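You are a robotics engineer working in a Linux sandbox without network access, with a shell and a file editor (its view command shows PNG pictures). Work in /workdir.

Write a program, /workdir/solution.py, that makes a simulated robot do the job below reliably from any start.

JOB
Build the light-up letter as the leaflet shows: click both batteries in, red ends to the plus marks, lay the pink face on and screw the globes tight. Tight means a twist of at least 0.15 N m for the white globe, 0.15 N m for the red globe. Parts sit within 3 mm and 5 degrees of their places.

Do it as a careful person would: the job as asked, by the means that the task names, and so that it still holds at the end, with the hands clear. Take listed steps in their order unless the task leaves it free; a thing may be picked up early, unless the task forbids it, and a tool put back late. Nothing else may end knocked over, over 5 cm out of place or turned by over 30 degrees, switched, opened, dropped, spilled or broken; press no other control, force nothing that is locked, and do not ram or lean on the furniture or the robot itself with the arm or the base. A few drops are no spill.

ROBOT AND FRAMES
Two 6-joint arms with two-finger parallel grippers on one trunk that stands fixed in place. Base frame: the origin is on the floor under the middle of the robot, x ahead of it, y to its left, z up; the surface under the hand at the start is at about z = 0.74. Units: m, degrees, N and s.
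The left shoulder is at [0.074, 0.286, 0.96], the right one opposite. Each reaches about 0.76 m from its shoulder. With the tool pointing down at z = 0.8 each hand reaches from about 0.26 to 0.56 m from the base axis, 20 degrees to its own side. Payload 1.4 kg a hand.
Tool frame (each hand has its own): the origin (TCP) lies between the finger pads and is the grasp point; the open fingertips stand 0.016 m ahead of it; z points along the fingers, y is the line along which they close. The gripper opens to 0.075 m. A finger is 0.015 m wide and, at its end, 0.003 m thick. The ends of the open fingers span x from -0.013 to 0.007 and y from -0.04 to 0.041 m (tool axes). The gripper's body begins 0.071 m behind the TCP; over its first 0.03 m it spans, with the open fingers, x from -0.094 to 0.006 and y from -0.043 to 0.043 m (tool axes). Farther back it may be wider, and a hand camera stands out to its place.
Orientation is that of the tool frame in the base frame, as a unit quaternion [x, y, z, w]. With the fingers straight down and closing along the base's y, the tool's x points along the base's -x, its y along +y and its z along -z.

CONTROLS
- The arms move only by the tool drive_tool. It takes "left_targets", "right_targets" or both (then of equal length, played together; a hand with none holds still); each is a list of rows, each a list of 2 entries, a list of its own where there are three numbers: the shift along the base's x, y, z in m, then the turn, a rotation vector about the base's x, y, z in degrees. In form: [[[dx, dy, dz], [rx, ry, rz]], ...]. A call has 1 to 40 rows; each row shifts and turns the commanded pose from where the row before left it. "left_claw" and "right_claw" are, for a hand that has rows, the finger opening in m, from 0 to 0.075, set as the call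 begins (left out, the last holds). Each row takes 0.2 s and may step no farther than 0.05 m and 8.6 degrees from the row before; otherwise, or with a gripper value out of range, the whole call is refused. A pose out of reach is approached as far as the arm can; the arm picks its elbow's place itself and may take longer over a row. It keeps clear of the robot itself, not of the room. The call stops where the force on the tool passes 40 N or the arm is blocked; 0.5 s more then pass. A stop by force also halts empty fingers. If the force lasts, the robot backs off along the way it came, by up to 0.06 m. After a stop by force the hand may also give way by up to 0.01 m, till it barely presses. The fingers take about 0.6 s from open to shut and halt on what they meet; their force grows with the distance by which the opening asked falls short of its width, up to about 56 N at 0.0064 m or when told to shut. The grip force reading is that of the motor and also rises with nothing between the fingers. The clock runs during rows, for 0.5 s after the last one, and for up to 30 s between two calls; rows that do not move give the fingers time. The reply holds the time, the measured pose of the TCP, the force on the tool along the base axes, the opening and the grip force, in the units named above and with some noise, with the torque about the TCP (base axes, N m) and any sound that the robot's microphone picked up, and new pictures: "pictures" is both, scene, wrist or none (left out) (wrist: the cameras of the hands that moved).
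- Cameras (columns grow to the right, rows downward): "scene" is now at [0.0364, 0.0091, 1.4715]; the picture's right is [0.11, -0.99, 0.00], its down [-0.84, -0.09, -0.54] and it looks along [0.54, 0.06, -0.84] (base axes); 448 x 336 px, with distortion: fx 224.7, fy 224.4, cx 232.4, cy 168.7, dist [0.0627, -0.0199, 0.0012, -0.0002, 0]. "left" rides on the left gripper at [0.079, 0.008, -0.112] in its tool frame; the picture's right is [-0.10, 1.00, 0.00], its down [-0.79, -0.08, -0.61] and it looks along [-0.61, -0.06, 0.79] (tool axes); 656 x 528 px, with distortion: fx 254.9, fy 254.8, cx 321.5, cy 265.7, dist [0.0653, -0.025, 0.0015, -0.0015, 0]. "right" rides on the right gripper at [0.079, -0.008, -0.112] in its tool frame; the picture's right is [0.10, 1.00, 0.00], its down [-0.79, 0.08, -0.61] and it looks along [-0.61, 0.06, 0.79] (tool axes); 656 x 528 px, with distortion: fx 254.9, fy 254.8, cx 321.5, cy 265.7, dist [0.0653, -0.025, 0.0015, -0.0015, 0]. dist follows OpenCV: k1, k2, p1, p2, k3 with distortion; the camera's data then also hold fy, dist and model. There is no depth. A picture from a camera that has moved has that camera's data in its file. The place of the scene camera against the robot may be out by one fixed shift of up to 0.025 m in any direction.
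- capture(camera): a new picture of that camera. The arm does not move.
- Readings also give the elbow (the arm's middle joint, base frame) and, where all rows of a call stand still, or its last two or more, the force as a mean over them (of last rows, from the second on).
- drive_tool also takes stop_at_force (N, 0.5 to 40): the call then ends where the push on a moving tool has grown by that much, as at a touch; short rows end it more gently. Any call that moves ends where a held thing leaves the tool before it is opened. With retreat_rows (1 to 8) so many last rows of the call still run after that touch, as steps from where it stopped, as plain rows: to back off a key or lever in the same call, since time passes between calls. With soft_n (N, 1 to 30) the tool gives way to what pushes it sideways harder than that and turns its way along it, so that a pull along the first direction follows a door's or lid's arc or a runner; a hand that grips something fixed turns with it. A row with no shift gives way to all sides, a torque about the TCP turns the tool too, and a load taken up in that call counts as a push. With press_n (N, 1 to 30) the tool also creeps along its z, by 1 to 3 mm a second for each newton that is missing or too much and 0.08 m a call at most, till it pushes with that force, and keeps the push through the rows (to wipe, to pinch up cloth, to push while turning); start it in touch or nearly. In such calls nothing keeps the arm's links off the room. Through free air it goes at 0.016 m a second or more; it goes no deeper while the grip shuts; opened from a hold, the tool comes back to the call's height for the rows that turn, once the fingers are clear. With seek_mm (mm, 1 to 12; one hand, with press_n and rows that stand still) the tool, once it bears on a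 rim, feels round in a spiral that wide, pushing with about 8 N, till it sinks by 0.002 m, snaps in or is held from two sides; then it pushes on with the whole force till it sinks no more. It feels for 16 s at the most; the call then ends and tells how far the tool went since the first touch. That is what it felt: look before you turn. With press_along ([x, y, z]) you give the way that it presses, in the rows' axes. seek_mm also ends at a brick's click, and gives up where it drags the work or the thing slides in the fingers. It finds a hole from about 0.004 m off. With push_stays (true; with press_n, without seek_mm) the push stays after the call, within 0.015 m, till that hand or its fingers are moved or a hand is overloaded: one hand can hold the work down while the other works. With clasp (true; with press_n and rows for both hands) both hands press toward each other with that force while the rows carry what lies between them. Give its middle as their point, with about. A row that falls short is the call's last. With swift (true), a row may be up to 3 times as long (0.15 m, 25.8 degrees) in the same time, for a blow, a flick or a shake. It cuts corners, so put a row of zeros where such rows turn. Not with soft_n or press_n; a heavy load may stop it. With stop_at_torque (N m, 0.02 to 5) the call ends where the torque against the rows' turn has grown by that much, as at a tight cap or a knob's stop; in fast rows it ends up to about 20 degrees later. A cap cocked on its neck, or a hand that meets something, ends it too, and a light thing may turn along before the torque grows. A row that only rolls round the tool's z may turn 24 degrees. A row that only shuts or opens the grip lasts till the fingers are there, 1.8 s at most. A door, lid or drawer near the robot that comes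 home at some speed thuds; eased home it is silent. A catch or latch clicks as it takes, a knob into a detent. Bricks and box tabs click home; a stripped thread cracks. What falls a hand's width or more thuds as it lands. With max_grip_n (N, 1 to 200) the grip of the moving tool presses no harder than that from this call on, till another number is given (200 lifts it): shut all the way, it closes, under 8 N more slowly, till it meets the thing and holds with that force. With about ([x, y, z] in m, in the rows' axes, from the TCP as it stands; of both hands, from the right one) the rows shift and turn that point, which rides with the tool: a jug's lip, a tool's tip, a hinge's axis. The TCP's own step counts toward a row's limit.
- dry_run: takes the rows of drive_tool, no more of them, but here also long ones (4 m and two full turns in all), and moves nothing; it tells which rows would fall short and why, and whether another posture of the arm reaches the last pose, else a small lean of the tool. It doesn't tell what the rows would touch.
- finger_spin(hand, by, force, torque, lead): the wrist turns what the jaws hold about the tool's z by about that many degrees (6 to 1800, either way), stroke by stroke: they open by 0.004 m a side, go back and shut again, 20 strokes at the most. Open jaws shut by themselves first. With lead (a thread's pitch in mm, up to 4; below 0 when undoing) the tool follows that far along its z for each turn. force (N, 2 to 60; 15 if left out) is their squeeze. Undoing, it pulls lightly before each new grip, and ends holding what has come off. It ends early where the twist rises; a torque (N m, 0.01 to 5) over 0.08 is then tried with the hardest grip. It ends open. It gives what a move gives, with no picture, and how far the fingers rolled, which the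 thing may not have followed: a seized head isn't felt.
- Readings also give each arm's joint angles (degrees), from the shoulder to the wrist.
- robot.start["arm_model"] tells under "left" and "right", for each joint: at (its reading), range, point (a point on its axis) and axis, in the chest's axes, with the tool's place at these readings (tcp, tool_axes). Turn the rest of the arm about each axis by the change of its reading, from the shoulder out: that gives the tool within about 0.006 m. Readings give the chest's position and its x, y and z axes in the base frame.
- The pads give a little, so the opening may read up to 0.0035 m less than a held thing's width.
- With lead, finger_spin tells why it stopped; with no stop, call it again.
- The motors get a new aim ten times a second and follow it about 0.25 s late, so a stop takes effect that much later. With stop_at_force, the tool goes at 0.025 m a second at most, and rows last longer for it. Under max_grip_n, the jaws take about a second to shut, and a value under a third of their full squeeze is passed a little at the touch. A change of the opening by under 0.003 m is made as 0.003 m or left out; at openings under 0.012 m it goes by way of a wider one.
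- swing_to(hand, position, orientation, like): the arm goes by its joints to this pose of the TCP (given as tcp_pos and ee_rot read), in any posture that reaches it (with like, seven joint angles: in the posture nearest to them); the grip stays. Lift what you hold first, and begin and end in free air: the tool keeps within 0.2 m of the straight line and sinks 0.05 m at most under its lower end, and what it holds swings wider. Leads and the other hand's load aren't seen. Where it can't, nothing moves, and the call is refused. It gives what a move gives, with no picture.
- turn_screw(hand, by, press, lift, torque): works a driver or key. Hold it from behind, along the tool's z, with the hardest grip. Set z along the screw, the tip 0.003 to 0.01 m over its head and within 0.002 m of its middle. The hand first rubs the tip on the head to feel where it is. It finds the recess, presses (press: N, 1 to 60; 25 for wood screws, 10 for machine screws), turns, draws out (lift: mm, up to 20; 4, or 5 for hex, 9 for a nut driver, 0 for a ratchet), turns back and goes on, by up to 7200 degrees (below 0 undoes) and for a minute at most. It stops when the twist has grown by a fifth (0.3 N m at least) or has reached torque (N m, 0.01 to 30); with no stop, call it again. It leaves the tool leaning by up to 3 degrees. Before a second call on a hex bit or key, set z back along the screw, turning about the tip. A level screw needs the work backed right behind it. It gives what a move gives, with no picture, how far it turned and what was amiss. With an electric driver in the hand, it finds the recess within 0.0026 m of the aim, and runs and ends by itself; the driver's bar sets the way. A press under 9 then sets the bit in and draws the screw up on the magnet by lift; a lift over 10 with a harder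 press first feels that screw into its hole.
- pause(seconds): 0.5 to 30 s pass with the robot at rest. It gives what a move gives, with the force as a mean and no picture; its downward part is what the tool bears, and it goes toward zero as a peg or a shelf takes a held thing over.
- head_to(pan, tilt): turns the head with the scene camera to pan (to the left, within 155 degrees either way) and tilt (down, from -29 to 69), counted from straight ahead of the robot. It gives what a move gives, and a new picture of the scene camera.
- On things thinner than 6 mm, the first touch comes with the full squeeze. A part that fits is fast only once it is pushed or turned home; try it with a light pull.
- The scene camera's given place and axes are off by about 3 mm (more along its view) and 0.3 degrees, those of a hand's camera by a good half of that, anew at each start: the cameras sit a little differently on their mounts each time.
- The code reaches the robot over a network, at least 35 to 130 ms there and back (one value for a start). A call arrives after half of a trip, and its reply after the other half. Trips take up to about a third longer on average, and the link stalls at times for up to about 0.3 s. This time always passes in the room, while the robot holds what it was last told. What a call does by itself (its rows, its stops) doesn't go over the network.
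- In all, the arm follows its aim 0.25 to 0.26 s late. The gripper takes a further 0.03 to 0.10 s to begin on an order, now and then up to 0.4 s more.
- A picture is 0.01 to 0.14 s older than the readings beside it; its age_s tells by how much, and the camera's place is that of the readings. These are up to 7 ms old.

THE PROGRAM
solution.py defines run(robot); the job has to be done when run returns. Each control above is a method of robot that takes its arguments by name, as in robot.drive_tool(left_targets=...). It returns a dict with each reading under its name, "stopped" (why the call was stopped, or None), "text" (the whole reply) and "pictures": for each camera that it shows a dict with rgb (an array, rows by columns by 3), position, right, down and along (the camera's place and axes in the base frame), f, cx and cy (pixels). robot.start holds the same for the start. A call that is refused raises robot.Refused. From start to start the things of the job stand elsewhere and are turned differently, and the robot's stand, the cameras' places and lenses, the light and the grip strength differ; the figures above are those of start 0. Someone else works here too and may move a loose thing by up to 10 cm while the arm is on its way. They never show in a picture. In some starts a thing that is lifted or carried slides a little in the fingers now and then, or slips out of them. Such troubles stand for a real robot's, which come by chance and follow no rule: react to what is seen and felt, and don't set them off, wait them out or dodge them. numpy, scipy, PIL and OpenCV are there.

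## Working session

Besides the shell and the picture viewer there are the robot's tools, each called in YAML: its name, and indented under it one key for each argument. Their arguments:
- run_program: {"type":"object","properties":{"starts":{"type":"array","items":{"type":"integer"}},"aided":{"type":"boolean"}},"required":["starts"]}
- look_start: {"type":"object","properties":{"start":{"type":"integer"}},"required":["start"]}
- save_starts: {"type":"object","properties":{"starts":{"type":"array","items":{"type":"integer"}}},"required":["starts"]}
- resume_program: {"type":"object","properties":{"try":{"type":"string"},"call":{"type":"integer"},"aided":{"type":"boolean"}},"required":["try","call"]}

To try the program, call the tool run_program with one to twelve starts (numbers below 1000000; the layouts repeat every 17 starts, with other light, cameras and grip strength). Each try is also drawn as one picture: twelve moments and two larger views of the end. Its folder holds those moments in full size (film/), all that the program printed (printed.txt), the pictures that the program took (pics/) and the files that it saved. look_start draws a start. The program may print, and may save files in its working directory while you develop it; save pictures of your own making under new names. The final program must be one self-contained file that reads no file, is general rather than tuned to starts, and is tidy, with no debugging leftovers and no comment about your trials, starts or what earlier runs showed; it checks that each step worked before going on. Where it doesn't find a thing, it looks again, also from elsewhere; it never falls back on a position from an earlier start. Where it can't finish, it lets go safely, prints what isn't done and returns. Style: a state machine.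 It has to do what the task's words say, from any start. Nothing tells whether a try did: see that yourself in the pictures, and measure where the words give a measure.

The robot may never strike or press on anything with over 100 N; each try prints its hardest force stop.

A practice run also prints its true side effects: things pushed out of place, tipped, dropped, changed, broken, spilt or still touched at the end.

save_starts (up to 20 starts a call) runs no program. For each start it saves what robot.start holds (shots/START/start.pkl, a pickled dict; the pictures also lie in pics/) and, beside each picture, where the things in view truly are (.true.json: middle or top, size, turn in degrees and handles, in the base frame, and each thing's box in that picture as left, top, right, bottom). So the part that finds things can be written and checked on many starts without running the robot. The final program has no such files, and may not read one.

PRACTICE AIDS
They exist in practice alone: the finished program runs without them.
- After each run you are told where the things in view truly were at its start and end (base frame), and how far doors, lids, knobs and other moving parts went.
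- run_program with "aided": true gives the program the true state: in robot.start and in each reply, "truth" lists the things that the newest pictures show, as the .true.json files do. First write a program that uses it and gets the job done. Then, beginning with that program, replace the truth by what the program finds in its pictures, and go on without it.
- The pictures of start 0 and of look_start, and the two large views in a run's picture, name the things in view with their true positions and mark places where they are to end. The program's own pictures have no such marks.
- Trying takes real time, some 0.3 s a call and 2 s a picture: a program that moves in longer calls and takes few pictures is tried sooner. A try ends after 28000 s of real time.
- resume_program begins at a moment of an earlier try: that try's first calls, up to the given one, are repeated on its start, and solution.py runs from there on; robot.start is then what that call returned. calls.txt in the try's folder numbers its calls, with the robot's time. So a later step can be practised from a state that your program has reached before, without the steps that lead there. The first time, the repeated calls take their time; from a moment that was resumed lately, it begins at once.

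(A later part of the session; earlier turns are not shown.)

```bash
cd /workdir; ls; ls src tmp runs; wc -l src/*.py; cat src/a_geometry.py src/b_models.py
```

```text
pics
runs
shots
solution.py
src
start0
tmp
runs:
002_start1
003_start0
004_start11
005_start11
006_start11
007_start11
008_start11
009_start11
010_start11
011_start11
012_start11
013_start11
014_start11
015_start11
016_start11
017_start11
018_start11
019_start11

src:
a_geometry.py
b_models.py
c_view.py
d_arm.py
e_search.py
f_rig.py
g_bench.py

tmp:
a.png
b.png
base.py
build.py
cal.pkl
cal.py
cal2.py
crop.py
dev.py
fing.py
fing2.py
grid.py
head.py
kin.py
last.sh
m0.png
m1.png
mm.py
mont.py
off.py
t1.py
t2.py
t3.py
t4.py
t5.py
t6.py
t7.py
views.pkl
vis0.py
x1.py
x2.py
x3.py
x4.py
x5.py
x6.py
x7.py
x8.py
x9.py
  106 src/a_geometry.py
  147 src/b_models.py
  113 src/c_view.py
  123 src/d_arm.py
   80 src/e_search.py
   94 src/f_rig.py
  161 src/g_bench.py
  824 total
"""Builds the light-up letter: batteries, face, white globes, red globes.

Everything is planned in the kit frame: its origin lies on the work board under
the middle of the J's bend, x runs along the stem and z points up.  Poses are
4 x 4 matrices, lengths metres and angles radians unless said otherwise.
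"""
import cv2
import numpy as np
from scipy.ndimage import gaussian_filter1d
from scipy.spatial.transform import Rotation

# ---------------------------------------------------------------- the kit

BOARD = (-0.0977, 0.2011, 0.3797)          # near edge, far edge, half width
BOARD_THICK = 0.009
OUTER, INNER = 0.0791, 0.0248              # radii of the J's bend
STEM_END, HOOK_END = 0.1821, 0.0220
WALL, RIM = 0.0037, 0.0252
FACE_THICK = 0.008
POSTS = np.array([[0.160, -0.052], [0.080, -0.052], [0.0, -0.052], [-0.052, 0.0], [0.0, 0.052]])
POST_COLOURS = ("white", "red", "white", "red", "white")    # as on the leaflet
THREAD_RADIUS, THREAD_TOP, POST_TOP = 0.005, 0.043, 0.049
HOLE_RADIUS = 0.00527
HOLDERS = np.array([[0.120, -0.052], [0.040, -0.052]])
BED, PLUS_OFFSET = 0.0073, 0.011
CELL_RADIUS, CELL_HALF, CELL_BAND = 0.0071, 0.0245, 0.009   # CELL_BAND: where red begins
GLOBE_RADIUS, GLOBE_HEIGHT = 0.01675, 0.021                 # height of its middle over its foot

# Outline of one finger (tool axes, y counted outward from the pad).
FINGER = np.array([[-45.79, 2.13, -29.72], [-17.64, 0.22, 1.28], [-4.95, 0.27, 15.63],
                   [5.57, 0.40, 15.92], [5.96, 2.85, 15.22], [6.17, 7.51, -11.99],
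                   [6.01, 23.58, -49.97], [3.87, 25.14, -68.28]]) / 1000
FINGER_TIP = 0.016

UP = np.array([0.0, 0.0, 1.0])
DEG = np.pi / 180


# ---------------------------------------------------------------- geometry

def rot(vector):
    return cv2.Rodrigues(np.array(vector, float))[0]


def rotvec(matrix):
    return cv2.Rodrigues(np.ascontiguousarray(matrix[:3, :3]))[0].ravel()


def unit(vector):
    return vector / np.maximum(np.linalg.norm(vector, axis=-1, keepdims=True), 1e-12)


def wrap(angle):
    return (angle + np.pi) % (2 * np.pi) - np.pi


def pose_of(place=(0, 0, 0), axes=None):
    pose = np.eye(4)
    pose[:3, 3] = place
    if axes is not None:
        pose[:3, :3] = axes
    return pose


def inverse(pose):
    return pose_of(-pose[:3, :3].T @ pose[:3, 3], pose[:3, :3].T)


def apply(pose, points):
    return np.asarray(points) @ pose[:3, :3].T + pose[:3, 3]


def moved(pose, step):
    """Shifts a pose by step[:3] and turns it about its own origin by step[3:]."""
    return pose_of(pose[:3, 3] + step[:3], rot(step[3:]) @ pose[:3, :3])


def gap(first, second):
    """The step that takes the first pose to the second."""
    return np.r_[second[:3, 3] - first[:3, 3], rotvec(second[:3, :3] @ first[:3, :3].T)]


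def raised(pose, height):
    return pose_of(pose[:3, 3] + UP * height, pose[:3, :3])


def spun(pose, middle, angle):
    """Turns a pose about the upright line through a point."""
    turn = rot(UP * angle)
    return pose_of(middle + turn @ (pose[:3, 3] - middle), turn @ pose[:3, :3])


def heading(pose):
    return np.arctan2(pose[1, 0], pose[0, 0])


def tool_axes(bearing, lean):
    """Fingers down, leaning forward along a bearing, closing level and across it."""
    return rot(UP * bearing) @ rot([0, -lean, 0]) @ np.diag([-1.0, 1.0, -1.0])


def spread(shift, turn):
    """Information matrix of a pose known to within these sigmas."""
    return np.diag(1 / np.r_[np.broadcast_to(shift, 3), np.broadcast_to(turn, 3)] ** 2)


# ---------------------------------------------------------------- edge models
# An edge model is an array of rows: point, tangent, colour.  Seen from the
# camera, the picture's share of that colour rises to the left of the tangent.

BRIGHT, DARK = (0.33, 0.33, 0.33), (-0.33, -0.33, -0.33)
BLUISH, PALE, BROWN = (0, 0, 1), (-0.3, 0, 1), (0.6, 0, -0.8)
PINK, GREENISH = (0, -0.5, 1), (0, 0.6, 0.4)
RED, BLUE = (0.6, -1, 0.2), (-0.7, 0, 0.7)


def line(first, second, count, margin=0.06):
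    first, second = np.array(first, float), np.array(second, float)
    share = np.linspace(margin, 1 - margin, count)[:, None]
    return np.c_[first + (second - first) * share, np.tile(unit(second - first), (count, 1))]


def arc(middle, radius, begin, end, count, axes=((1, 0, 0), (0, 1, 0))):
    angle = (begin + (end - begin) * (np.arange(count) + 0.5) / count) * DEG
    cos, sin = np.cos(angle)[:, None], np.sin(angle)[:, None]
    first, second = np.array(axes, float)
    return np.c_[middle + radius * (cos * first + sin * second),
                 np.sign(end - begin) * (cos * second - sin * first)]


def letter(height, inset=0.0):
    """The outline of the J, counterclockwise."""
    out, inn, stem, hook = OUTER - inset, INNER + inset, STEM_END - inset, HOOK_END - inset
    middle = UP * height
    parts = [line([0, -out, 0], [stem, -out, 0], 45, 0.015), line([stem, -out, 0], [stem, -inn, 0], 12),
             line([stem, -inn, 0], [0, -inn, 0], 45, 0.015), arc(0, inn, -90, -270, 22),
             line([0, inn, 0], [hook, inn, 0], 5), line([hook, inn, 0], [hook, out, 0], 12),
             line([hook, out, 0], [0, out, 0], 5), arc(0, out, 90, 270, 60)]
    return np.vstack(parts) + np.r_[middle, 0, 0, 0]


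def tinted(curve, colour, keep=slice(None)):
    return np.c_[curve, np.tile(colour, (len(curve), 1))][keep]


def facing(curve, eye):
    """How squarely the upright wall under a curve faces the eye."""
    return (np.cross(curve[:, 3:], UP) * unit(eye - curve[:, :3])).sum(1)


def rod_sides(first, second, radius, eye, count):
    """The two lines that bound a cylinder as seen from the eye."""
    along = unit(second - first)
    toward = eye - first - along * ((eye - first) @ along)
    share = radius / max(np.linalg.norm(toward), 1.01 * radius)
    front = unit(toward) * radius * share
    side = np.cross(along, unit(toward)) * radius * np.sqrt(1 - share ** 2)
    return np.vstack([line(first + front + side, second + front + side, count, 0.1),
                      line(second + front - side, first + front - side, count, 0.1)])


def board_edges(eye):
    near, far, half = BOARD
    corners = [[near, -half, 0], [far, -half, 0], [far, half, 0], [near, half, 0]]
    rim = np.vstack([line(corners[k], corners[(k + 1) % 4], (16, 40)[k % 2]) for k in range(4)])
    return tinted(rim, BROWN, facing(rim, eye) < -0.05)


def foot_edges(eye):
    """Where the shell meets the board, except behind the chocks."""
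    foot = letter(0)
    x, y = foot[:, 0], foot[:, 1]
    chock = ((y < -0.07) & (x > 0.026) & (x < 0.146)) | (x < -0.069) | (y > 0.072)
    chock |= ((x > 0.091) & (y > -0.03)) | (x > 0.181)
    return tinted(foot, PALE, (facing(foot, eye) > 0.25) & ~chock)


def plus_outline(middle, arm=0.006, half=0.0018):
    parts = []
    for quarter in range(4):
        turn = rot(UP * quarter * np.pi / 2)
        a, b, c, d = middle + np.array([[half, -half, 0], [arm, -half, 0],
                                        [arm, half, 0], [half, half, 0]]) @ turn.T
        parts += [line(a, b, 2, 0.35), line(b, c, 1, 0.5), line(c, d, 2, 0.35)]
    return np.vstack(parts)


def open_shell_edges(eye, empty_holders):
    rim, lip = letter(RIM), letter(RIM, WALL)
    parts = [tinted(rim, BLUISH, np.abs(facing(rim, eye)) > 0.08),
             tinted(lip, DARK, facing(lip, eye) < -0.2)]
    for (x, y), plus in empty_holders:
        bed = np.vstack([line([x - 0.012, y - 0.0067, BED], [x + 0.012, y - 0.0067, BED], 8),
                         line([x + 0.012, y + 0.0067, BED], [x - 0.012, y + 0.0067, BED], 8)])
        parts.append(tinted(bed, DARK, facing(bed, eye) < 0.05))
        if plus:
            parts.append(tinted(plus_outline([x + plus * PLUS_OFFSET, y, BED]), RED))
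    return np.vstack(parts)


def face_edges(eye, holes=True):
    """The face in its own frame, whose origin is on its underside."""
    top, bottom = letter(FACE_THICK), letter(0)
    front = facing(top, eye)
    parts = [tinted(top, BLUISH, front < 0), tinted(top, GREENISH, front > 0.3)]
    if holes:
        parts.append(tinted(bottom, PINK, front > 0.3))
        parts += [tinted(arc([x, y, FACE_THICK], HOLE_RADIUS, 360, 0, 12), GREENISH) for x, y in POSTS]
    return np.vstack(parts)


def globe_edges(eye, colour):
    """The outline of a globe in a frame at its middle."""
    share = GLOBE_RADIUS / max(np.linalg.norm(eye), 1.01 * GLOBE_RADIUS)
    toward = unit(eye)
    across = unit(np.cross([0.01, 0.02, 1], toward))
    ring = arc(toward * GLOBE_RADIUS * share, GLOBE_RADIUS * np.sqrt(1 - share ** 2), 0, 360, 60,
               (across, np.cross(toward, across)))
    return tinted(ring, colour)


def cell_edges(eye):
    """A battery in a frame at its middle, with x toward its red end."""
    blue_end, band, red_end = (np.array([x, 0, 0]) for x in (-CELL_HALF, CELL_BAND, CELL_HALF))
    toward = unit(eye * [0, 1, 1])
    axes = (toward, np.cross([1, 0, 0], toward))
    parts = [tinted(rod_sides(blue_end, band, CELL_RADIUS, eye, 14), BLUE),
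             tinted(rod_sides(band, red_end, CELL_RADIUS, eye, 7), RED),
             tinted(arc(band, CELL_RADIUS, -65, 65, 12, axes), (0.7, 0, -0.7))]
    for end, colour in ((blue_end, BLUE), (red_end, RED)):
        sign = np.sign(end[0])
        hidden = sign * (eye[0] - end[0]) < 0
        middle = 0 if hidden else 180
        sweep = 65 * (-sign if hidden else sign)
        if hidden or colour is BLUE:
            parts.append(tinted(arc(end, CELL_RADIUS, middle - sweep, middle + sweep, 10, axes), colour))
    return np.vstack(parts)


def finger_outline(width, side):
    return FINGER * [1, side, 1] + [0, side * width / 2, 0]


def finger_edges(width):
    parts = []
    for side in (-1, 1):
        corners = finger_outline(width, side)
        for k, count in enumerate((6, 6, 3, 1, 6, 10, 5)):
            ends = corners[k:k + 2][::-side]
            parts.append(line(ends[0], ends[1], count, 0.15 if count > 1 else 0.5))
    return tinted(np.vstack(parts), DARK)
```

```bash
cd /workdir; cat src/c_view.py src/d_arm.py src/e_search.py
```

```text
# ---------------------------------------------------------------- pictures

class Match:
    """The result of fitting a model to a picture."""

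    def __init__(self, pose, information, inliers, sought):
        self.pose, self.information, self.inliers = pose, information, inliers
        self.share = inliers / max(sought, 1)

    def holds(self, inliers, share):
        return self.inliers >= inliers and self.share >= share


class View:
    """A picture, the pose of its camera and a mask of what the hand hides."""

    def __init__(self, picture):
        self.image = np.asarray(picture["rgb"], np.float32)
        axes = np.column_stack([picture["right"], picture["down"], picture["along"]])
        self.pose = pose_of(picture["position"], Rotation.from_matrix(axes).as_matrix())
        self.focal = np.array([picture["f"], picture.get("fy", picture["f"])])
        self.centre = np.array([picture["cx"], picture["cy"]])
        self.lens = np.array(picture.get("dist", np.zeros(5)), float)
        self.hidden = np.zeros(self.image.shape[:2], np.uint8)

    @property
    def eye(self):
        return self.pose[:3, 3]

    def project(self, points):
        local = (np.asarray(points) - self.eye) @ self.pose[:3, :3]
        depth = np.maximum(local[..., 2], 1e-3)
        x, y = local[..., 0] / depth, local[..., 1] / depth
        r2 = np.minimum(x * x + y * y, 3.0)
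        k1, k2, p1, p2, k3 = self.lens
        gain = 1 + r2 * (k1 + r2 * (k2 + r2 * k3))
        flat = np.stack([x * gain + 2 * p1 * x * y + p2 * (r2 + 2 * x * x),
                         y * gain + p1 * (r2 + 2 * y * y) + 2 * p2 * x * y], -1)
        flat[local[..., 2] < 0.01] = 20
        return np.clip(flat, -20, 20) * self.focal + self.centre

    def hide(self, points, margin=4):
        """Masks the convex hull of these points."""
        ahead = (points - self.eye) @ self.pose[:3, 2] > 0.012
        if ahead.sum() >= 3:
            hull = cv2.convexHull(np.round(self.project(points[ahead])).astype(np.int32))
            cv2.fillConvexPoly(self.hidden, hull, 1)
            cv2.polylines(self.hidden, [hull], True, 1, 2 * margin + 1)

    def hide_hand(self, tool, width):
        for side in (-1, 1):
            outline = finger_outline(width, side)
            root = [[-0.09, side * width / 2, -0.07], [0.006, side * width / 2, -0.068]]
            self.hide(apply(tool, np.vstack([outline, root])))
        body = [[x, y, z] for x in (-0.09, 0.008) for y in (-0.052, 0.052) for z in (-0.066, -0.13)]
        self.hide(apply(tool, body))

    def sample(self, chart, points):
        """A chart's values at these points (rows by columns), and which of them are in sight."""
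        pixels = self.project(points).astype(np.float32)
        seen = cv2.remap(self.hidden, pixels, None, cv2.INTER_NEAREST, borderValue=1) == 0
        return cv2.remap(chart, pixels, None, cv2.INTER_LINEAR), seen

    def find_edges(self, points, tangents, colours, reach):
        """Looks across each edge for the nearest strong rise of its colour."""
        pixels = self.project(points)
        along = unit(self.project(points + tangents * 2e-4) - pixels)
        normal = np.c_[along[:, 1], -along[:, 0]]
        steps = np.arange(-reach - 3, reach + 3.01, 0.5)
        track = (pixels[:, None] + normal[:, None] * steps[:, None]).astype(np.float32)
        beside = along[:, None].astype(np.float32)
        profile = sum(cv2.remap(self.image, track + k * beside, None, cv2.INTER_CUBIC,
                                borderMode=cv2.BORDER_REPLICATE) for k in (-1, 0, 1)) / 3
        slope = 2 * gaussian_filter1d((profile * colours[:, None]).sum(2), 1.2, axis=1, order=1)
        blocked = cv2.remap(self.hidden, track, None, cv2.INTER_NEAREST, borderValue=1) > 0
        peak = np.zeros_like(blocked)
        peak[:, 6:-6] = (slope[:, 6:-6] >= slope[:, 5:-7]) & (slope[:, 6:-6] > slope[:, 7:-5])
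        score = slope * np.exp(-0.5 * (steps / reach) ** 2) * (peak & ~blocked)
        rows, best = np.arange(len(points)), np.clip(score.argmax(1), 1, len(steps) - 2)
        before, top, after = (slope[rows, best + k] for k in (-1, 0, 1))
        offset = steps[best] + 0.25 * (before - after) / np.minimum(before - 2 * top + after, -1e-6)
        seen = ~blocked[:, len(steps) // 2]
        return pixels + normal * offset[:, None], normal, seen & (score[rows, best] > 3), seen

    def fit(self, model, pose, prior, reach, blur=1.2):
        """Slides a rigid model onto the picture's edges, from coarse to fine.

        model(pose) gives the edges in its own frame; prior is the information
        on the first pose; blur is the error allowed for in each edge, in pixels.
        """
        first, information, inliers, sought = pose, prior, 0, 0
        for span in [r for r in (24, 16, 10, 6, 4) if r <= reach] + [3, 2]:
            edges = model(pose)
            if len(edges) == 0:
                return Match(first, prior, 0, 0)
            hits, normal, found, seen = self.find_edges(
                apply(pose, edges[:, :3]), edges[:, 3:6] @ pose[:3, :3].T, edges[:, 6:], span)
            local, hits, normal = edges[found, :3], hits[found], normal[found]
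            for scale in np.maximum(span * np.array([0.5, 0.3, 0.2, 0.15, 0.12]), 0.5):
                points = apply(pose, local)
                pixels = self.project(points)
                miss = ((pixels - hits) * normal).sum(1)
                push = np.stack([((self.project(points + 1e-5 * axis) - pixels) * normal).sum(1)
                                 for axis in np.eye(3)], 1) / 1e-5
                slope = np.c_[push, np.cross(points - pose[:3, 3], push)]
                weight = 1 / (1 + (miss / scale) ** 2) / blur ** 2
                information = slope.T @ (slope * weight[:, None]) + prior
                pull = slope.T @ (weight * miss) + prior @ gap(first, pose)
                pose = moved(pose, -np.linalg.solve(information, pull))
            inliers, sought = int((np.abs(miss) < 1).sum()), int(seen.sum())
        return Match(pose, information, inliers, sought)


# ---------------------------------------------------------------- arms

JOINTS = [0, 1, 3, 4, 5, 6]                                   # the third reading is a dummy
FRICTION = np.array([0.28, 0.52, 0.52, 0.50, 0.20, 0.30]) * DEG    # a moving joint's lag
PLAY = np.array([0.12, 0.06, 0.06, 0.12, 0.20, 0.20]) * DEG
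LINK_MASSES = np.array([0, 1.0, 1.0, 0.4, 0.3, 0.8])
GIVE = np.array([0, 0.08, 0.08, 0.28, 0.30, 0.05]) * DEG      # of the gears, for each N m


class Arm:
    """Kinematics of one arm, and a Kalman filter for what its readings miss.

    The state is the kit's place and heading, the joints' zero errors, their
    give under gravity and their play of the moment.
    """

    def __init__(self, start, side):
        model, chest = start["arm_model"][side], np.array(start["chest position"])
        self.side = side
        self.zero = np.array(model["at"])[JOINTS] * DEG
        self.limits = np.array(model["range"], float)[JOINTS] * DEG
        self.limits[2, 0] = 20 * DEG                          # short of a straight elbow
        self.pivots = np.array(model["point"])[JOINTS] + chest
        self.axes = unit(np.array(model["axis"], float)[JOINTS])
        axes = Rotation.from_matrix(np.transpose(model["tool_axes"])).as_matrix()
        self.rest = pose_of(model["tcp"] + chest, axes)
        self.state = np.r_[np.zeros(10), GIVE, np.zeros(6)]
        self.covariance = np.diag(np.r_[0.03, 0.03, 0.004, 3 * DEG, np.array([1, 1, 1, 2, 2, 3]) * DEG,
                                        0.6 * GIVE + 1e-6, PLAY] ** 2)
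        self.joints = self.zero
        self.read(start)
        self.aim = self.joints                                # the joints last commanded
        self.bias = np.zeros(6)                               # what a command has to make up for
        self.mount = inverse(self.chain(self.joints)[0]) @ View(start["pictures"][side]).pose
        self.load = None

    def chain(self, joints):
        """The tool's pose in the base frame, its Jacobian and the joints' places."""
        turn, shift, pivots, axes = np.eye(3), np.zeros(3), [], []
        for pivot, axis, angle in zip(self.pivots, self.axes, joints - self.zero):
            pivots.append(turn @ pivot + shift)
            axes.append(turn @ axis)
            step = rot(axes[-1] * angle)
            turn, shift = step @ turn, step @ (shift - pivots[-1]) + pivots[-1]
        pose, pivots, axes = pose_of(shift, turn) @ self.rest, np.array(pivots), np.array(axes)
        return pose, np.vstack([np.cross(axes, pose[:3, 3] - pivots).T, axes.T]), pivots

    def read(self, reply):
        """Takes in a reply; the finer reading of the TCP sharpens the joints' readings."""
        joints = np.array(reply[self.side + "_joint angles"])[JOINTS] * DEG
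        pose, jacobian, _ = self.chain(joints)
        slope = jacobian[:3] / 1e-4
        miss = (reply[self.side + "_tcp_pos"] - pose[:3, 3]) / 1e-4
        joints = joints + np.linalg.solve(slope.T @ slope + np.eye(6) / 5e-4 ** 2, slope.T @ miss)
        keep = np.r_[np.ones(16), np.exp(-np.abs(joints - self.joints) / (4 * DEG))]
        self.state = self.state * keep
        self.covariance = self.covariance * np.outer(keep, keep)
        self.covariance[16:, 16:] += np.diag((1 - keep[16:] ** 2) * PLAY ** 2)
        self.joints, self.width = joints, reply[self.side + "_width"]
        self.grip = reply[self.side + "_gripper_force"]
        self.force = np.array(reply.get(self.side + "_mean force", reply[self.side + "_wrist_force"]))
        self.moment = np.array(reply[self.side + "_moment"])

    def weight(self, joints):
        """The torque of gravity on each joint."""
        pose, jacobian, pivots = self.chain(joints)
        middles = (pivots + np.vstack([pivots[1:], pose[:3, 3]])) / 2
        mass = np.cumsum(LINK_MASSES[::-1])[::-1]
        moment = np.cumsum((LINK_MASSES[:, None] * middles)[::-1], 0)[::-1] - mass[:, None] * pivots
        return (np.cross(moment, -9.81 * UP) * jacobian[3:].T).sum(1)

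    def error(self, joints):
        return self.state[4:10] + self.state[10:16] * self.weight(joints) + self.state[16:]

    @property
    def kit(self):
        return pose_of(self.state[:3], rot(UP * self.state[3]))

    def tool(self, joints=None):
        """Where the tool truly is, in the kit frame."""
        joints = self.joints if joints is None else joints
        return inverse(self.kit) @ self.chain(joints + self.error(joints))[0]

    def solve(self, target, seed=None):
        """The readings at which the tool truly has this pose, or None if out of reach."""
        goal, scale = self.kit @ target, np.array([1, 1, 1, 0.3, 0.3, 0.3])
        joints = np.array(self.joints if seed is None else seed)
        for _ in range(40):
            pose, jacobian, _ = self.chain(joints)
            miss, slope = gap(pose, goal) * scale, jacobian * scale[:, None]
            if np.linalg.norm(miss) < 2e-5:
                joints = joints - self.error(joints)
                inside = np.minimum(joints - self.limits[:, 0], self.limits[:, 1] - joints)
                return joints if inside.min() > 2 * DEG else None
            step = np.linalg.solve(slope.T @ slope + 1e-5 * np.eye(6), slope.T @ miss)
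            joints = joints + step * min(1, 0.4 / np.abs(step).max())
            joints = np.clip(joints, self.limits[:, 0], self.limits[:, 1])
        return None

    def camera_slope(self):
        """How the camera's pose in the kit frame depends on the state."""
        pose, jacobian, _ = self.chain(self.joints + self.error(self.joints))
        eye, back = apply(pose, self.mount[:3, 3]), self.kit[:3, :3].T
        shift = jacobian[:3] + np.cross(jacobian[3:].T, eye - pose[:3, 3]).T
        by_joint = np.vstack([back @ shift, back @ jacobian[3:]])
        by_kit = np.zeros((6, 4))
        by_kit[:3, :3] = -back
        by_kit[:, 3] = -np.r_[np.cross(UP, apply(inverse(self.kit), eye)), UP]
        return np.c_[by_kit, by_joint, by_joint * self.weight(self.joints), by_joint]

    def camera_doubt(self):
        slope = self.camera_slope()
        return slope @ self.covariance @ slope.T + np.diag([2e-4] * 3 + [5e-4] * 3) ** 2

    def learn(self, camera, information):
        """Takes in the camera pose that a fit reached from this arm's own estimate."""
        slope, doubt = self.camera_slope(), self.camera_doubt()
        gain = self.covariance @ slope.T @ np.linalg.inv(doubt)
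        for _ in range(2):
            self.state = self.state + gain @ gap(self.tool() @ self.mount, camera)
        self.covariance = self.covariance - gain @ (doubt - np.linalg.inv(information)) @ gain.T


# ---------------------------------------------------------------- searching

TABLE_HEIGHT = 0.74


def ramp(values, low, high):
    return np.clip((values - low) / (high - low), 0, 1)


def colour_charts(image):
    """How much each pixel looks like the board, or is white, red, blue or pink."""
    red, green, blue = np.moveaxis(cv2.GaussianBlur(image, (0, 0), 0.7) + 6, 2, 0)
    lit = ramp(np.maximum(red, blue), 30, 55)
    warmth = (red - blue) / (red + blue)
    return {"board": lit * ramp(warmth, 0.20, 0.30) * ramp(green / red, 0.50, 0.60) * ramp(green / blue, 1.1, 1.3),
            "white": ramp(blue, 50, 80) * ramp(warmth, 0.32, 0.22) * ramp(red / green, 0.85, 0.92)
            * ramp(green / blue, 0.92, 0.98),
            "red": lit * ramp(green / red, 0.55, 0.42) * ramp(blue / red, 0.60, 0.48),
            "blue": lit * ramp(blue / red, 1.25, 1.6),
            "pink": lit * ramp(blue / green, 0.93, 1.05) * ramp(red / green, 1.03, 1.10)}


def seek(view, chart, height, middle, span, cell, draw, size, headings):
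    """Lays a chart flat at a height and slides a signed stencil over it.

    draw(paint) paints the stencil by calls of paint(outline, weight).  Gives
    the score and the best heading for each place, and the places themselves.
    """
    radius = int(size / cell)
    ticks = [m + cell * np.arange(-int(s / cell) - radius, int(s / cell) + radius + 1)
             for m, s in zip(middle, np.broadcast_to(span, 2))]
    grid = np.stack(np.meshgrid(*ticks, [height], indexing="ij"), -1)[:, :, 0]
    values, seen = view.sample(chart, grid)
    flat = ((2 * values - 1) * seen).astype(np.float32)
    scores = []
    for angle in headings:
        stencil = np.zeros((2 * radius + 1, 2 * radius + 1), np.float32)

        def paint(outline, weight):
            corners = (np.asarray(outline)[:, :2] @ rot(UP * angle)[:2, :2].T) / cell + radius
            cv2.fillPoly(stencil, [np.round(corners[:, ::-1] * 8).astype(np.int32)], weight, shift=3)

        draw(paint)
        for part in (stencil > 0, stencil < 0):
            stencil[part] /= 2 * np.abs(stencil[part]).sum()
        scores.append(cv2.matchTemplate(flat, stencil, cv2.TM_CCORR))
    scores = np.array(scores)
    return scores.max(0), np.asarray(headings)[scores.argmax(0)], grid[radius:-radius, radius:-radius]


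def best_poses(result, least, count=1, apart=0.02):
    """The highest peaks of a search, as level poses."""
    scores, headings, places = result
    scores, found = scores.copy(), []
    while len(found) < count and scores.max() > least:
        peak = np.unravel_index(scores.argmax(), scores.shape)
        found.append(pose_of(places[peak], rot(UP * headings[peak])))
        scores[np.linalg.norm(places - places[peak], axis=2) < apart] = -1
    return found


def box(x0, x1, y0, y1):
    return np.array([[x0, y0], [x1, y0], [x1, y1], [x0, y1]])


def seek_kit(view, height, middle, span, headings):
    """The brown board with the shell on it."""
    near, far, half = BOARD
    lift = (view.eye[2] - height) / (view.eye[2] - height - RIM / 2)
    shell = (letter(0)[:, :2] * lift + (1 - lift) * (view.eye[:2] - middle))

    def draw(paint):
        paint(box(near - 0.03, far + 0.015, -half - 0.03, half + 0.03), -1)
        paint(box(near, far, -half, half), 1)
        paint(letter(0, -0.03), 4)
        paint(shell, -4)

    return seek(view, colour_charts(view.image)["board"], height, middle, span, 0.005, draw, 0.48, headings)
```

```bash
cd /workdir; cat src/f_rig.py src/g_bench.py
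```

```text
# ---------------------------------------------------------------- moving

class Setback(Exception):
    """A step did not work out."""


class Rig:
    """The robot, driven in joint space through its Cartesian rows."""

    def __init__(self, robot):
        self.robot, self.reply = robot, robot.start
        self.arms = {side: Arm(robot.start, side) for side in ("left", "right")}

    def take(self, reply):
        self.reply = reply
        for arm in self.arms.values():
            arm.read(reply)
        return reply

    def play(self, arm, track, width=None, look=False, **options):
        """Commands these joint angles, one to a row.  Gives the reason of a stop, if any."""
        rows, pose = [], arm.chain(arm.aim)[0]
        for joints in track:
            following = arm.chain(joints)[0]
            step, pose = gap(pose, following), following
            parts = int(max(np.linalg.norm(step[:3]) / 0.045, np.linalg.norm(step[3:]) / (8 * DEG))) + 1
            rows += [[(step[:3] / parts).tolist(), (step[3:] / parts / DEG).tolist()]] * parts
        if width is not None:
            options[arm.side + "_claw"] = float(width)
        for begin in range(0, len(rows), 40):
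            options[arm.side + "_targets"] = rows[begin:begin + 40]
            if look and begin + 40 >= len(rows):
                options["pictures"] = "wrist"
            reply = self.take(self.robot.drive_tool(**options))
            if reply["stopped"] or "out of reach" in reply["text"]:
                arm.aim = arm.joints
                return reply["stopped"] or "out of reach"
        arm.aim = np.array(track[-1])
        return None

    def track(self, arm, targets, pace=0.03, turn=7 * DEG):
        """The joint angles along straight lines from where the arm is through these poses."""
        joints, pose, track = arm.joints, arm.tool(), []
        for target in targets:
            step = gap(pose, target)
            count = int(max(np.linalg.norm(step[:3]) / pace, np.linalg.norm(step[3:]) / turn)) + 1
            leg, last = [], joints
            for k in range(1, count + 1):
                leg.append(arm.solve(moved(pose, step * k / count), last))
                last = last if leg[-1] is None else leg[-1]
            if leg[-1] is None:
                raise Setback("a pose is out of reach")
            track += [angles for angles in leg if angles is not None]
            joints, pose = leg[-1], target
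        return track

    def drive(self, arm, track, width=None, look=False, **options):
        stop = self.play(arm, [joints + arm.bias for joints in track], width, look, **options)
        if stop:
            raise Setback("the arm was stopped: " + str(stop))

    def move(self, arm, *targets, width=None, pace=0.03, look=False, **options):
        self.drive(arm, self.track(arm, targets, pace), width, look, **options)

    def hold(self, arm, rows=1, width=None, look=False, **options):
        """Leaves the aim as it is, to work the fingers or take a picture."""
        return self.play(arm, [arm.aim] * rows, width, look, **options)

    @staticmethod
    def wiggle(joints, size=1.0, count=8):
        """A dying swing of every joint, which leaves it in the middle of its friction."""
        sway = FRICTION * np.array([2.6, 1.9, -1.9, 1.9, 3.0, 3.0]) * size
        return [joints + sway * (-1) ** k * (1 - k / count) for k in range(count + 1)]

    def settle(self, arm, *targets, within=0.001, tries=5, width=None, pace=0.03):
        """Moves through free air to a pose, and closely as seen from above."""
        track = self.track(arm, targets, pace)
        goal = track[-1]
        for attempt in range(tries):
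            self.drive(arm, track + self.wiggle(goal, (-1) ** attempt), width)
            arm.bias = arm.bias + 0.5 * (goal - arm.joints)
            miss = gap(arm.tool(), targets[-1])[:3] * [1, 1, 0.4]
            if np.linalg.norm(miss) < within:
                break
            track = []

    def lead(self, arm, track):
        """A short track, with those joints that have far to go led against their friction."""
        way = np.clip((track[-1] - arm.joints) / (2 * FRICTION), -1, 1)
        return [joints + 0.6 * way * FRICTION for joints in track]

    def stroke(self, arm, *targets, pace=0.005, width=None, look=False, **options):
        """A short straight move from a settled pose."""
        self.drive(arm, self.lead(arm, self.track(arm, targets, pace)), width, look, **options)
# ---------------------------------------------------------------- the bench

class Relief:
    """A height map of the kit in millimetre cells, to tell what hides what."""

    CORNER = np.array([-0.25, -0.55])

    def __init__(self):
        self.heights = np.full((600, 1100), -BOARD_THICK, np.float32)

    def fill(self, outline, height):
        cells = np.round((np.asarray(outline)[:, 1::-1] - self.CORNER[::-1]) * 8000).astype(np.int32)
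        cv2.fillPoly(self.heights, [cells], float(height), shift=3)

    def disc(self, middle, radius, height):
        self.fill(arc([middle[0], middle[1], 0], radius, 0, 360, 20), height)

    def at(self, points):
        cells = np.round((points[..., :2] - self.CORNER) * 1000).astype(int)
        return self.heights[np.clip(cells[..., 0], 0, 599), np.clip(cells[..., 1], 0, 1099)]

    def shows(self, points, eye):
        rays = points[:, None] + unit(eye - points)[:, None] * np.arange(0.004, 0.11, 0.0012)[:, None]
        return ~(self.at(rays) > rays[..., 2] + 0.0004).any(1)


class Part:
    """A loose thing: its kind, its pose in the kit frame, and its seat once it is built in."""

    def __init__(self, kind, pose):
        self.kind, self.pose, self.seat = kind, pose, None
        self.in_hand = None                                   # its pose in the tool frame

    def hulls(self):
        """Convex pieces that cover it, in its own frame."""
        if self.kind == "face":
            ring = letter(0)[:, :3]
            stem, near = ring[:, 1] < 0, ring[:, 0] < 0.001
            pieces = (stem & ~near, stem & near, ~stem & near, ~stem & (ring[:, 0] > -0.005))
            return [np.vstack([ring[piece], ring[piece] + UP * FACE_THICK]) for piece in pieces]
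        if self.kind == "cell":
            axes = ((0, 1, 0), (0, 0, 1))
            return [np.vstack([arc([x, 0, 0], CELL_RADIUS, 0, 360, 10, axes)[:, :3] for x in (-CELL_HALF, CELL_HALF)])]
        rings = [arc(UP * np.sin(a) * GLOBE_RADIUS, np.cos(a) * GLOBE_RADIUS, 0, 360, 14)[:, :3]
                 for a in np.arange(-75, 76, 25) * DEG]
        return [np.vstack(rings + [arc(-UP * GLOBE_HEIGHT, 0.008, 0, 360, 8)[:, :3]])]

    def edges(self, eye):
        if self.kind == "face":
            return face_edges(eye)
        if self.kind == "cell":
            return cell_edges(eye)
        return globe_edges(eye, RED if self.kind == "red" else PALE)


class Bench(Rig):
    """The robot together with what it knows of the kit."""

    def __init__(self, robot):
        super().__init__(robot)
        self.parts, self.plus_ends = [], [0, 0]

    def seated(self, kind):
        return [part for part in self.parts if part.kind == kind and part.seat is not None]

    def relief(self, without=None):
        relief = Relief()
        relief.fill(box(BOARD[0], BOARD[1], -BOARD[2], BOARD[2]), 0)
        relief.fill(letter(0), RIM)
        relief.fill(letter(0, WALL), 0.003)
        for post in POSTS:
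            relief.disc(post, 0.008, RIM)
        lying = [part for part in self.parts if part is not without and part.in_hand is None]
        for part in lying:
            if part.kind == "face":
                relief.fill(apply(part.pose, letter(0)[:, :3]), part.pose[2, 3] + FACE_THICK)
        for post in POSTS:
            relief.disc(post, THREAD_RADIUS, THREAD_TOP)
            relief.disc(post, 0.0025, POST_TOP)
        for part in lying:
            if part.kind == "cell":
                outline = np.c_[box(-CELL_HALF, CELL_HALF, -CELL_RADIUS, CELL_RADIUS), np.zeros(4)]
                relief.fill(apply(part.pose, outline), part.pose[2, 3] + 0.8 * CELL_RADIUS)
            elif part.kind != "face":
                for radius, height in ((1.0, 0.2), (0.85, 0.7), (0.55, 1.0)):
                    relief.disc(part.pose[:2, 3], radius * GLOBE_RADIUS, part.pose[2, 3] + height * GLOBE_RADIUS)
        return relief

    def fixed_edges(self, eye, relief):
        """The edges in sight of the board and of the letter as it now stands."""
        parts = [board_edges(eye), foot_edges(eye)]
        if self.seated("face"):
            lid = self.seated("face")[0].pose
            edges = face_edges(apply(inverse(lid), eye), holes=False)
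            parts.append(np.c_[apply(lid, edges[:, :3]), edges[:, 3:]])
        else:
            full = [part.seat for part in self.seated("cell")]
            empty = [(HOLDERS[k], self.plus_ends[k]) for k in range(2) if k not in full]
            parts.append(open_shell_edges(eye, empty))
        edges = np.vstack(parts)
        return edges[relief.shows(edges[:, :3], eye)]

    def picture(self, arm):
        """The hand camera's view from where the arm stands, placed by the arm's readings."""
        if arm.side not in self.reply.get("pictures", {}):
            reply = self.robot.capture(camera=arm.side)
            self.reply = dict(self.reply, pictures=reply["pictures"])
        view = View(self.reply["pictures"][arm.side])
        view.pose = arm.tool() @ arm.mount
        view.hide_hand(arm.tool(), arm.width)
        return view

    def calibrate_mount(self, arm):
        """Finds how the camera truly sits on the hand, from the outline of the fingers."""
        view = View(self.reply["pictures"][arm.side])
        view.pose, anchor = arm.mount, pose_of(arm.mount[:3, 3])
        edges = finger_edges(arm.width) - np.r_[view.eye, np.zeros(6)]
        match = view.fit(lambda pose: edges, anchor, spread(0.003, 0.002), 10, 0.5)
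        if match.holds(45, 0.65):
            arm.mount = anchor @ inverse(match.pose) @ arm.mount
        return match.holds(45, 0.65)

    def register(self, view, doubt):
        """Fits the camera's pose to the kit's fixed edges."""
        anchor, relief = pose_of(view.eye), self.relief()

        def model(pose):
            eye = apply(anchor @ inverse(pose), view.eye)
            return self.fixed_edges(eye, relief) - np.r_[view.eye, np.zeros(6)]

        sigma = np.sqrt(np.diag(doubt))
        pixels = view.focal[0] * (sigma[:3].max() / view.eye[2] + sigma[3:].max())
        match = view.fit(model, anchor, np.linalg.inv(doubt), max(6, 2.5 * pixels), 1.5)
        match.pose = anchor @ inverse(match.pose) @ view.pose
        return match

    def look(self, arm):
        """Takes a picture and corrects the arm's idea of where it is."""
        view = self.picture(arm)
        hand = view.hidden.copy()
        if arm.load:
            for hull in arm.load.hulls():
                view.hide(apply(arm.tool() @ arm.load.in_hand, hull), 5)
        match = self.register(view, arm.camera_doubt())
        view.placed = match.holds(60, 0.6)
        if view.placed:
            arm.learn(match.pose, match.information)
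            view.pose = arm.tool() @ arm.mount
        view.hidden = hand
        return view

    def fit_part(self, view, part, pose, prior, reach=10):
        relief = self.relief(without=part)

        def model(pose):
            edges = part.edges(apply(inverse(pose), view.eye))
            return edges[relief.shows(apply(pose, edges[:, :3]), view.eye)]

        return view.fit(model, pose, prior, reach, 0.7)
```

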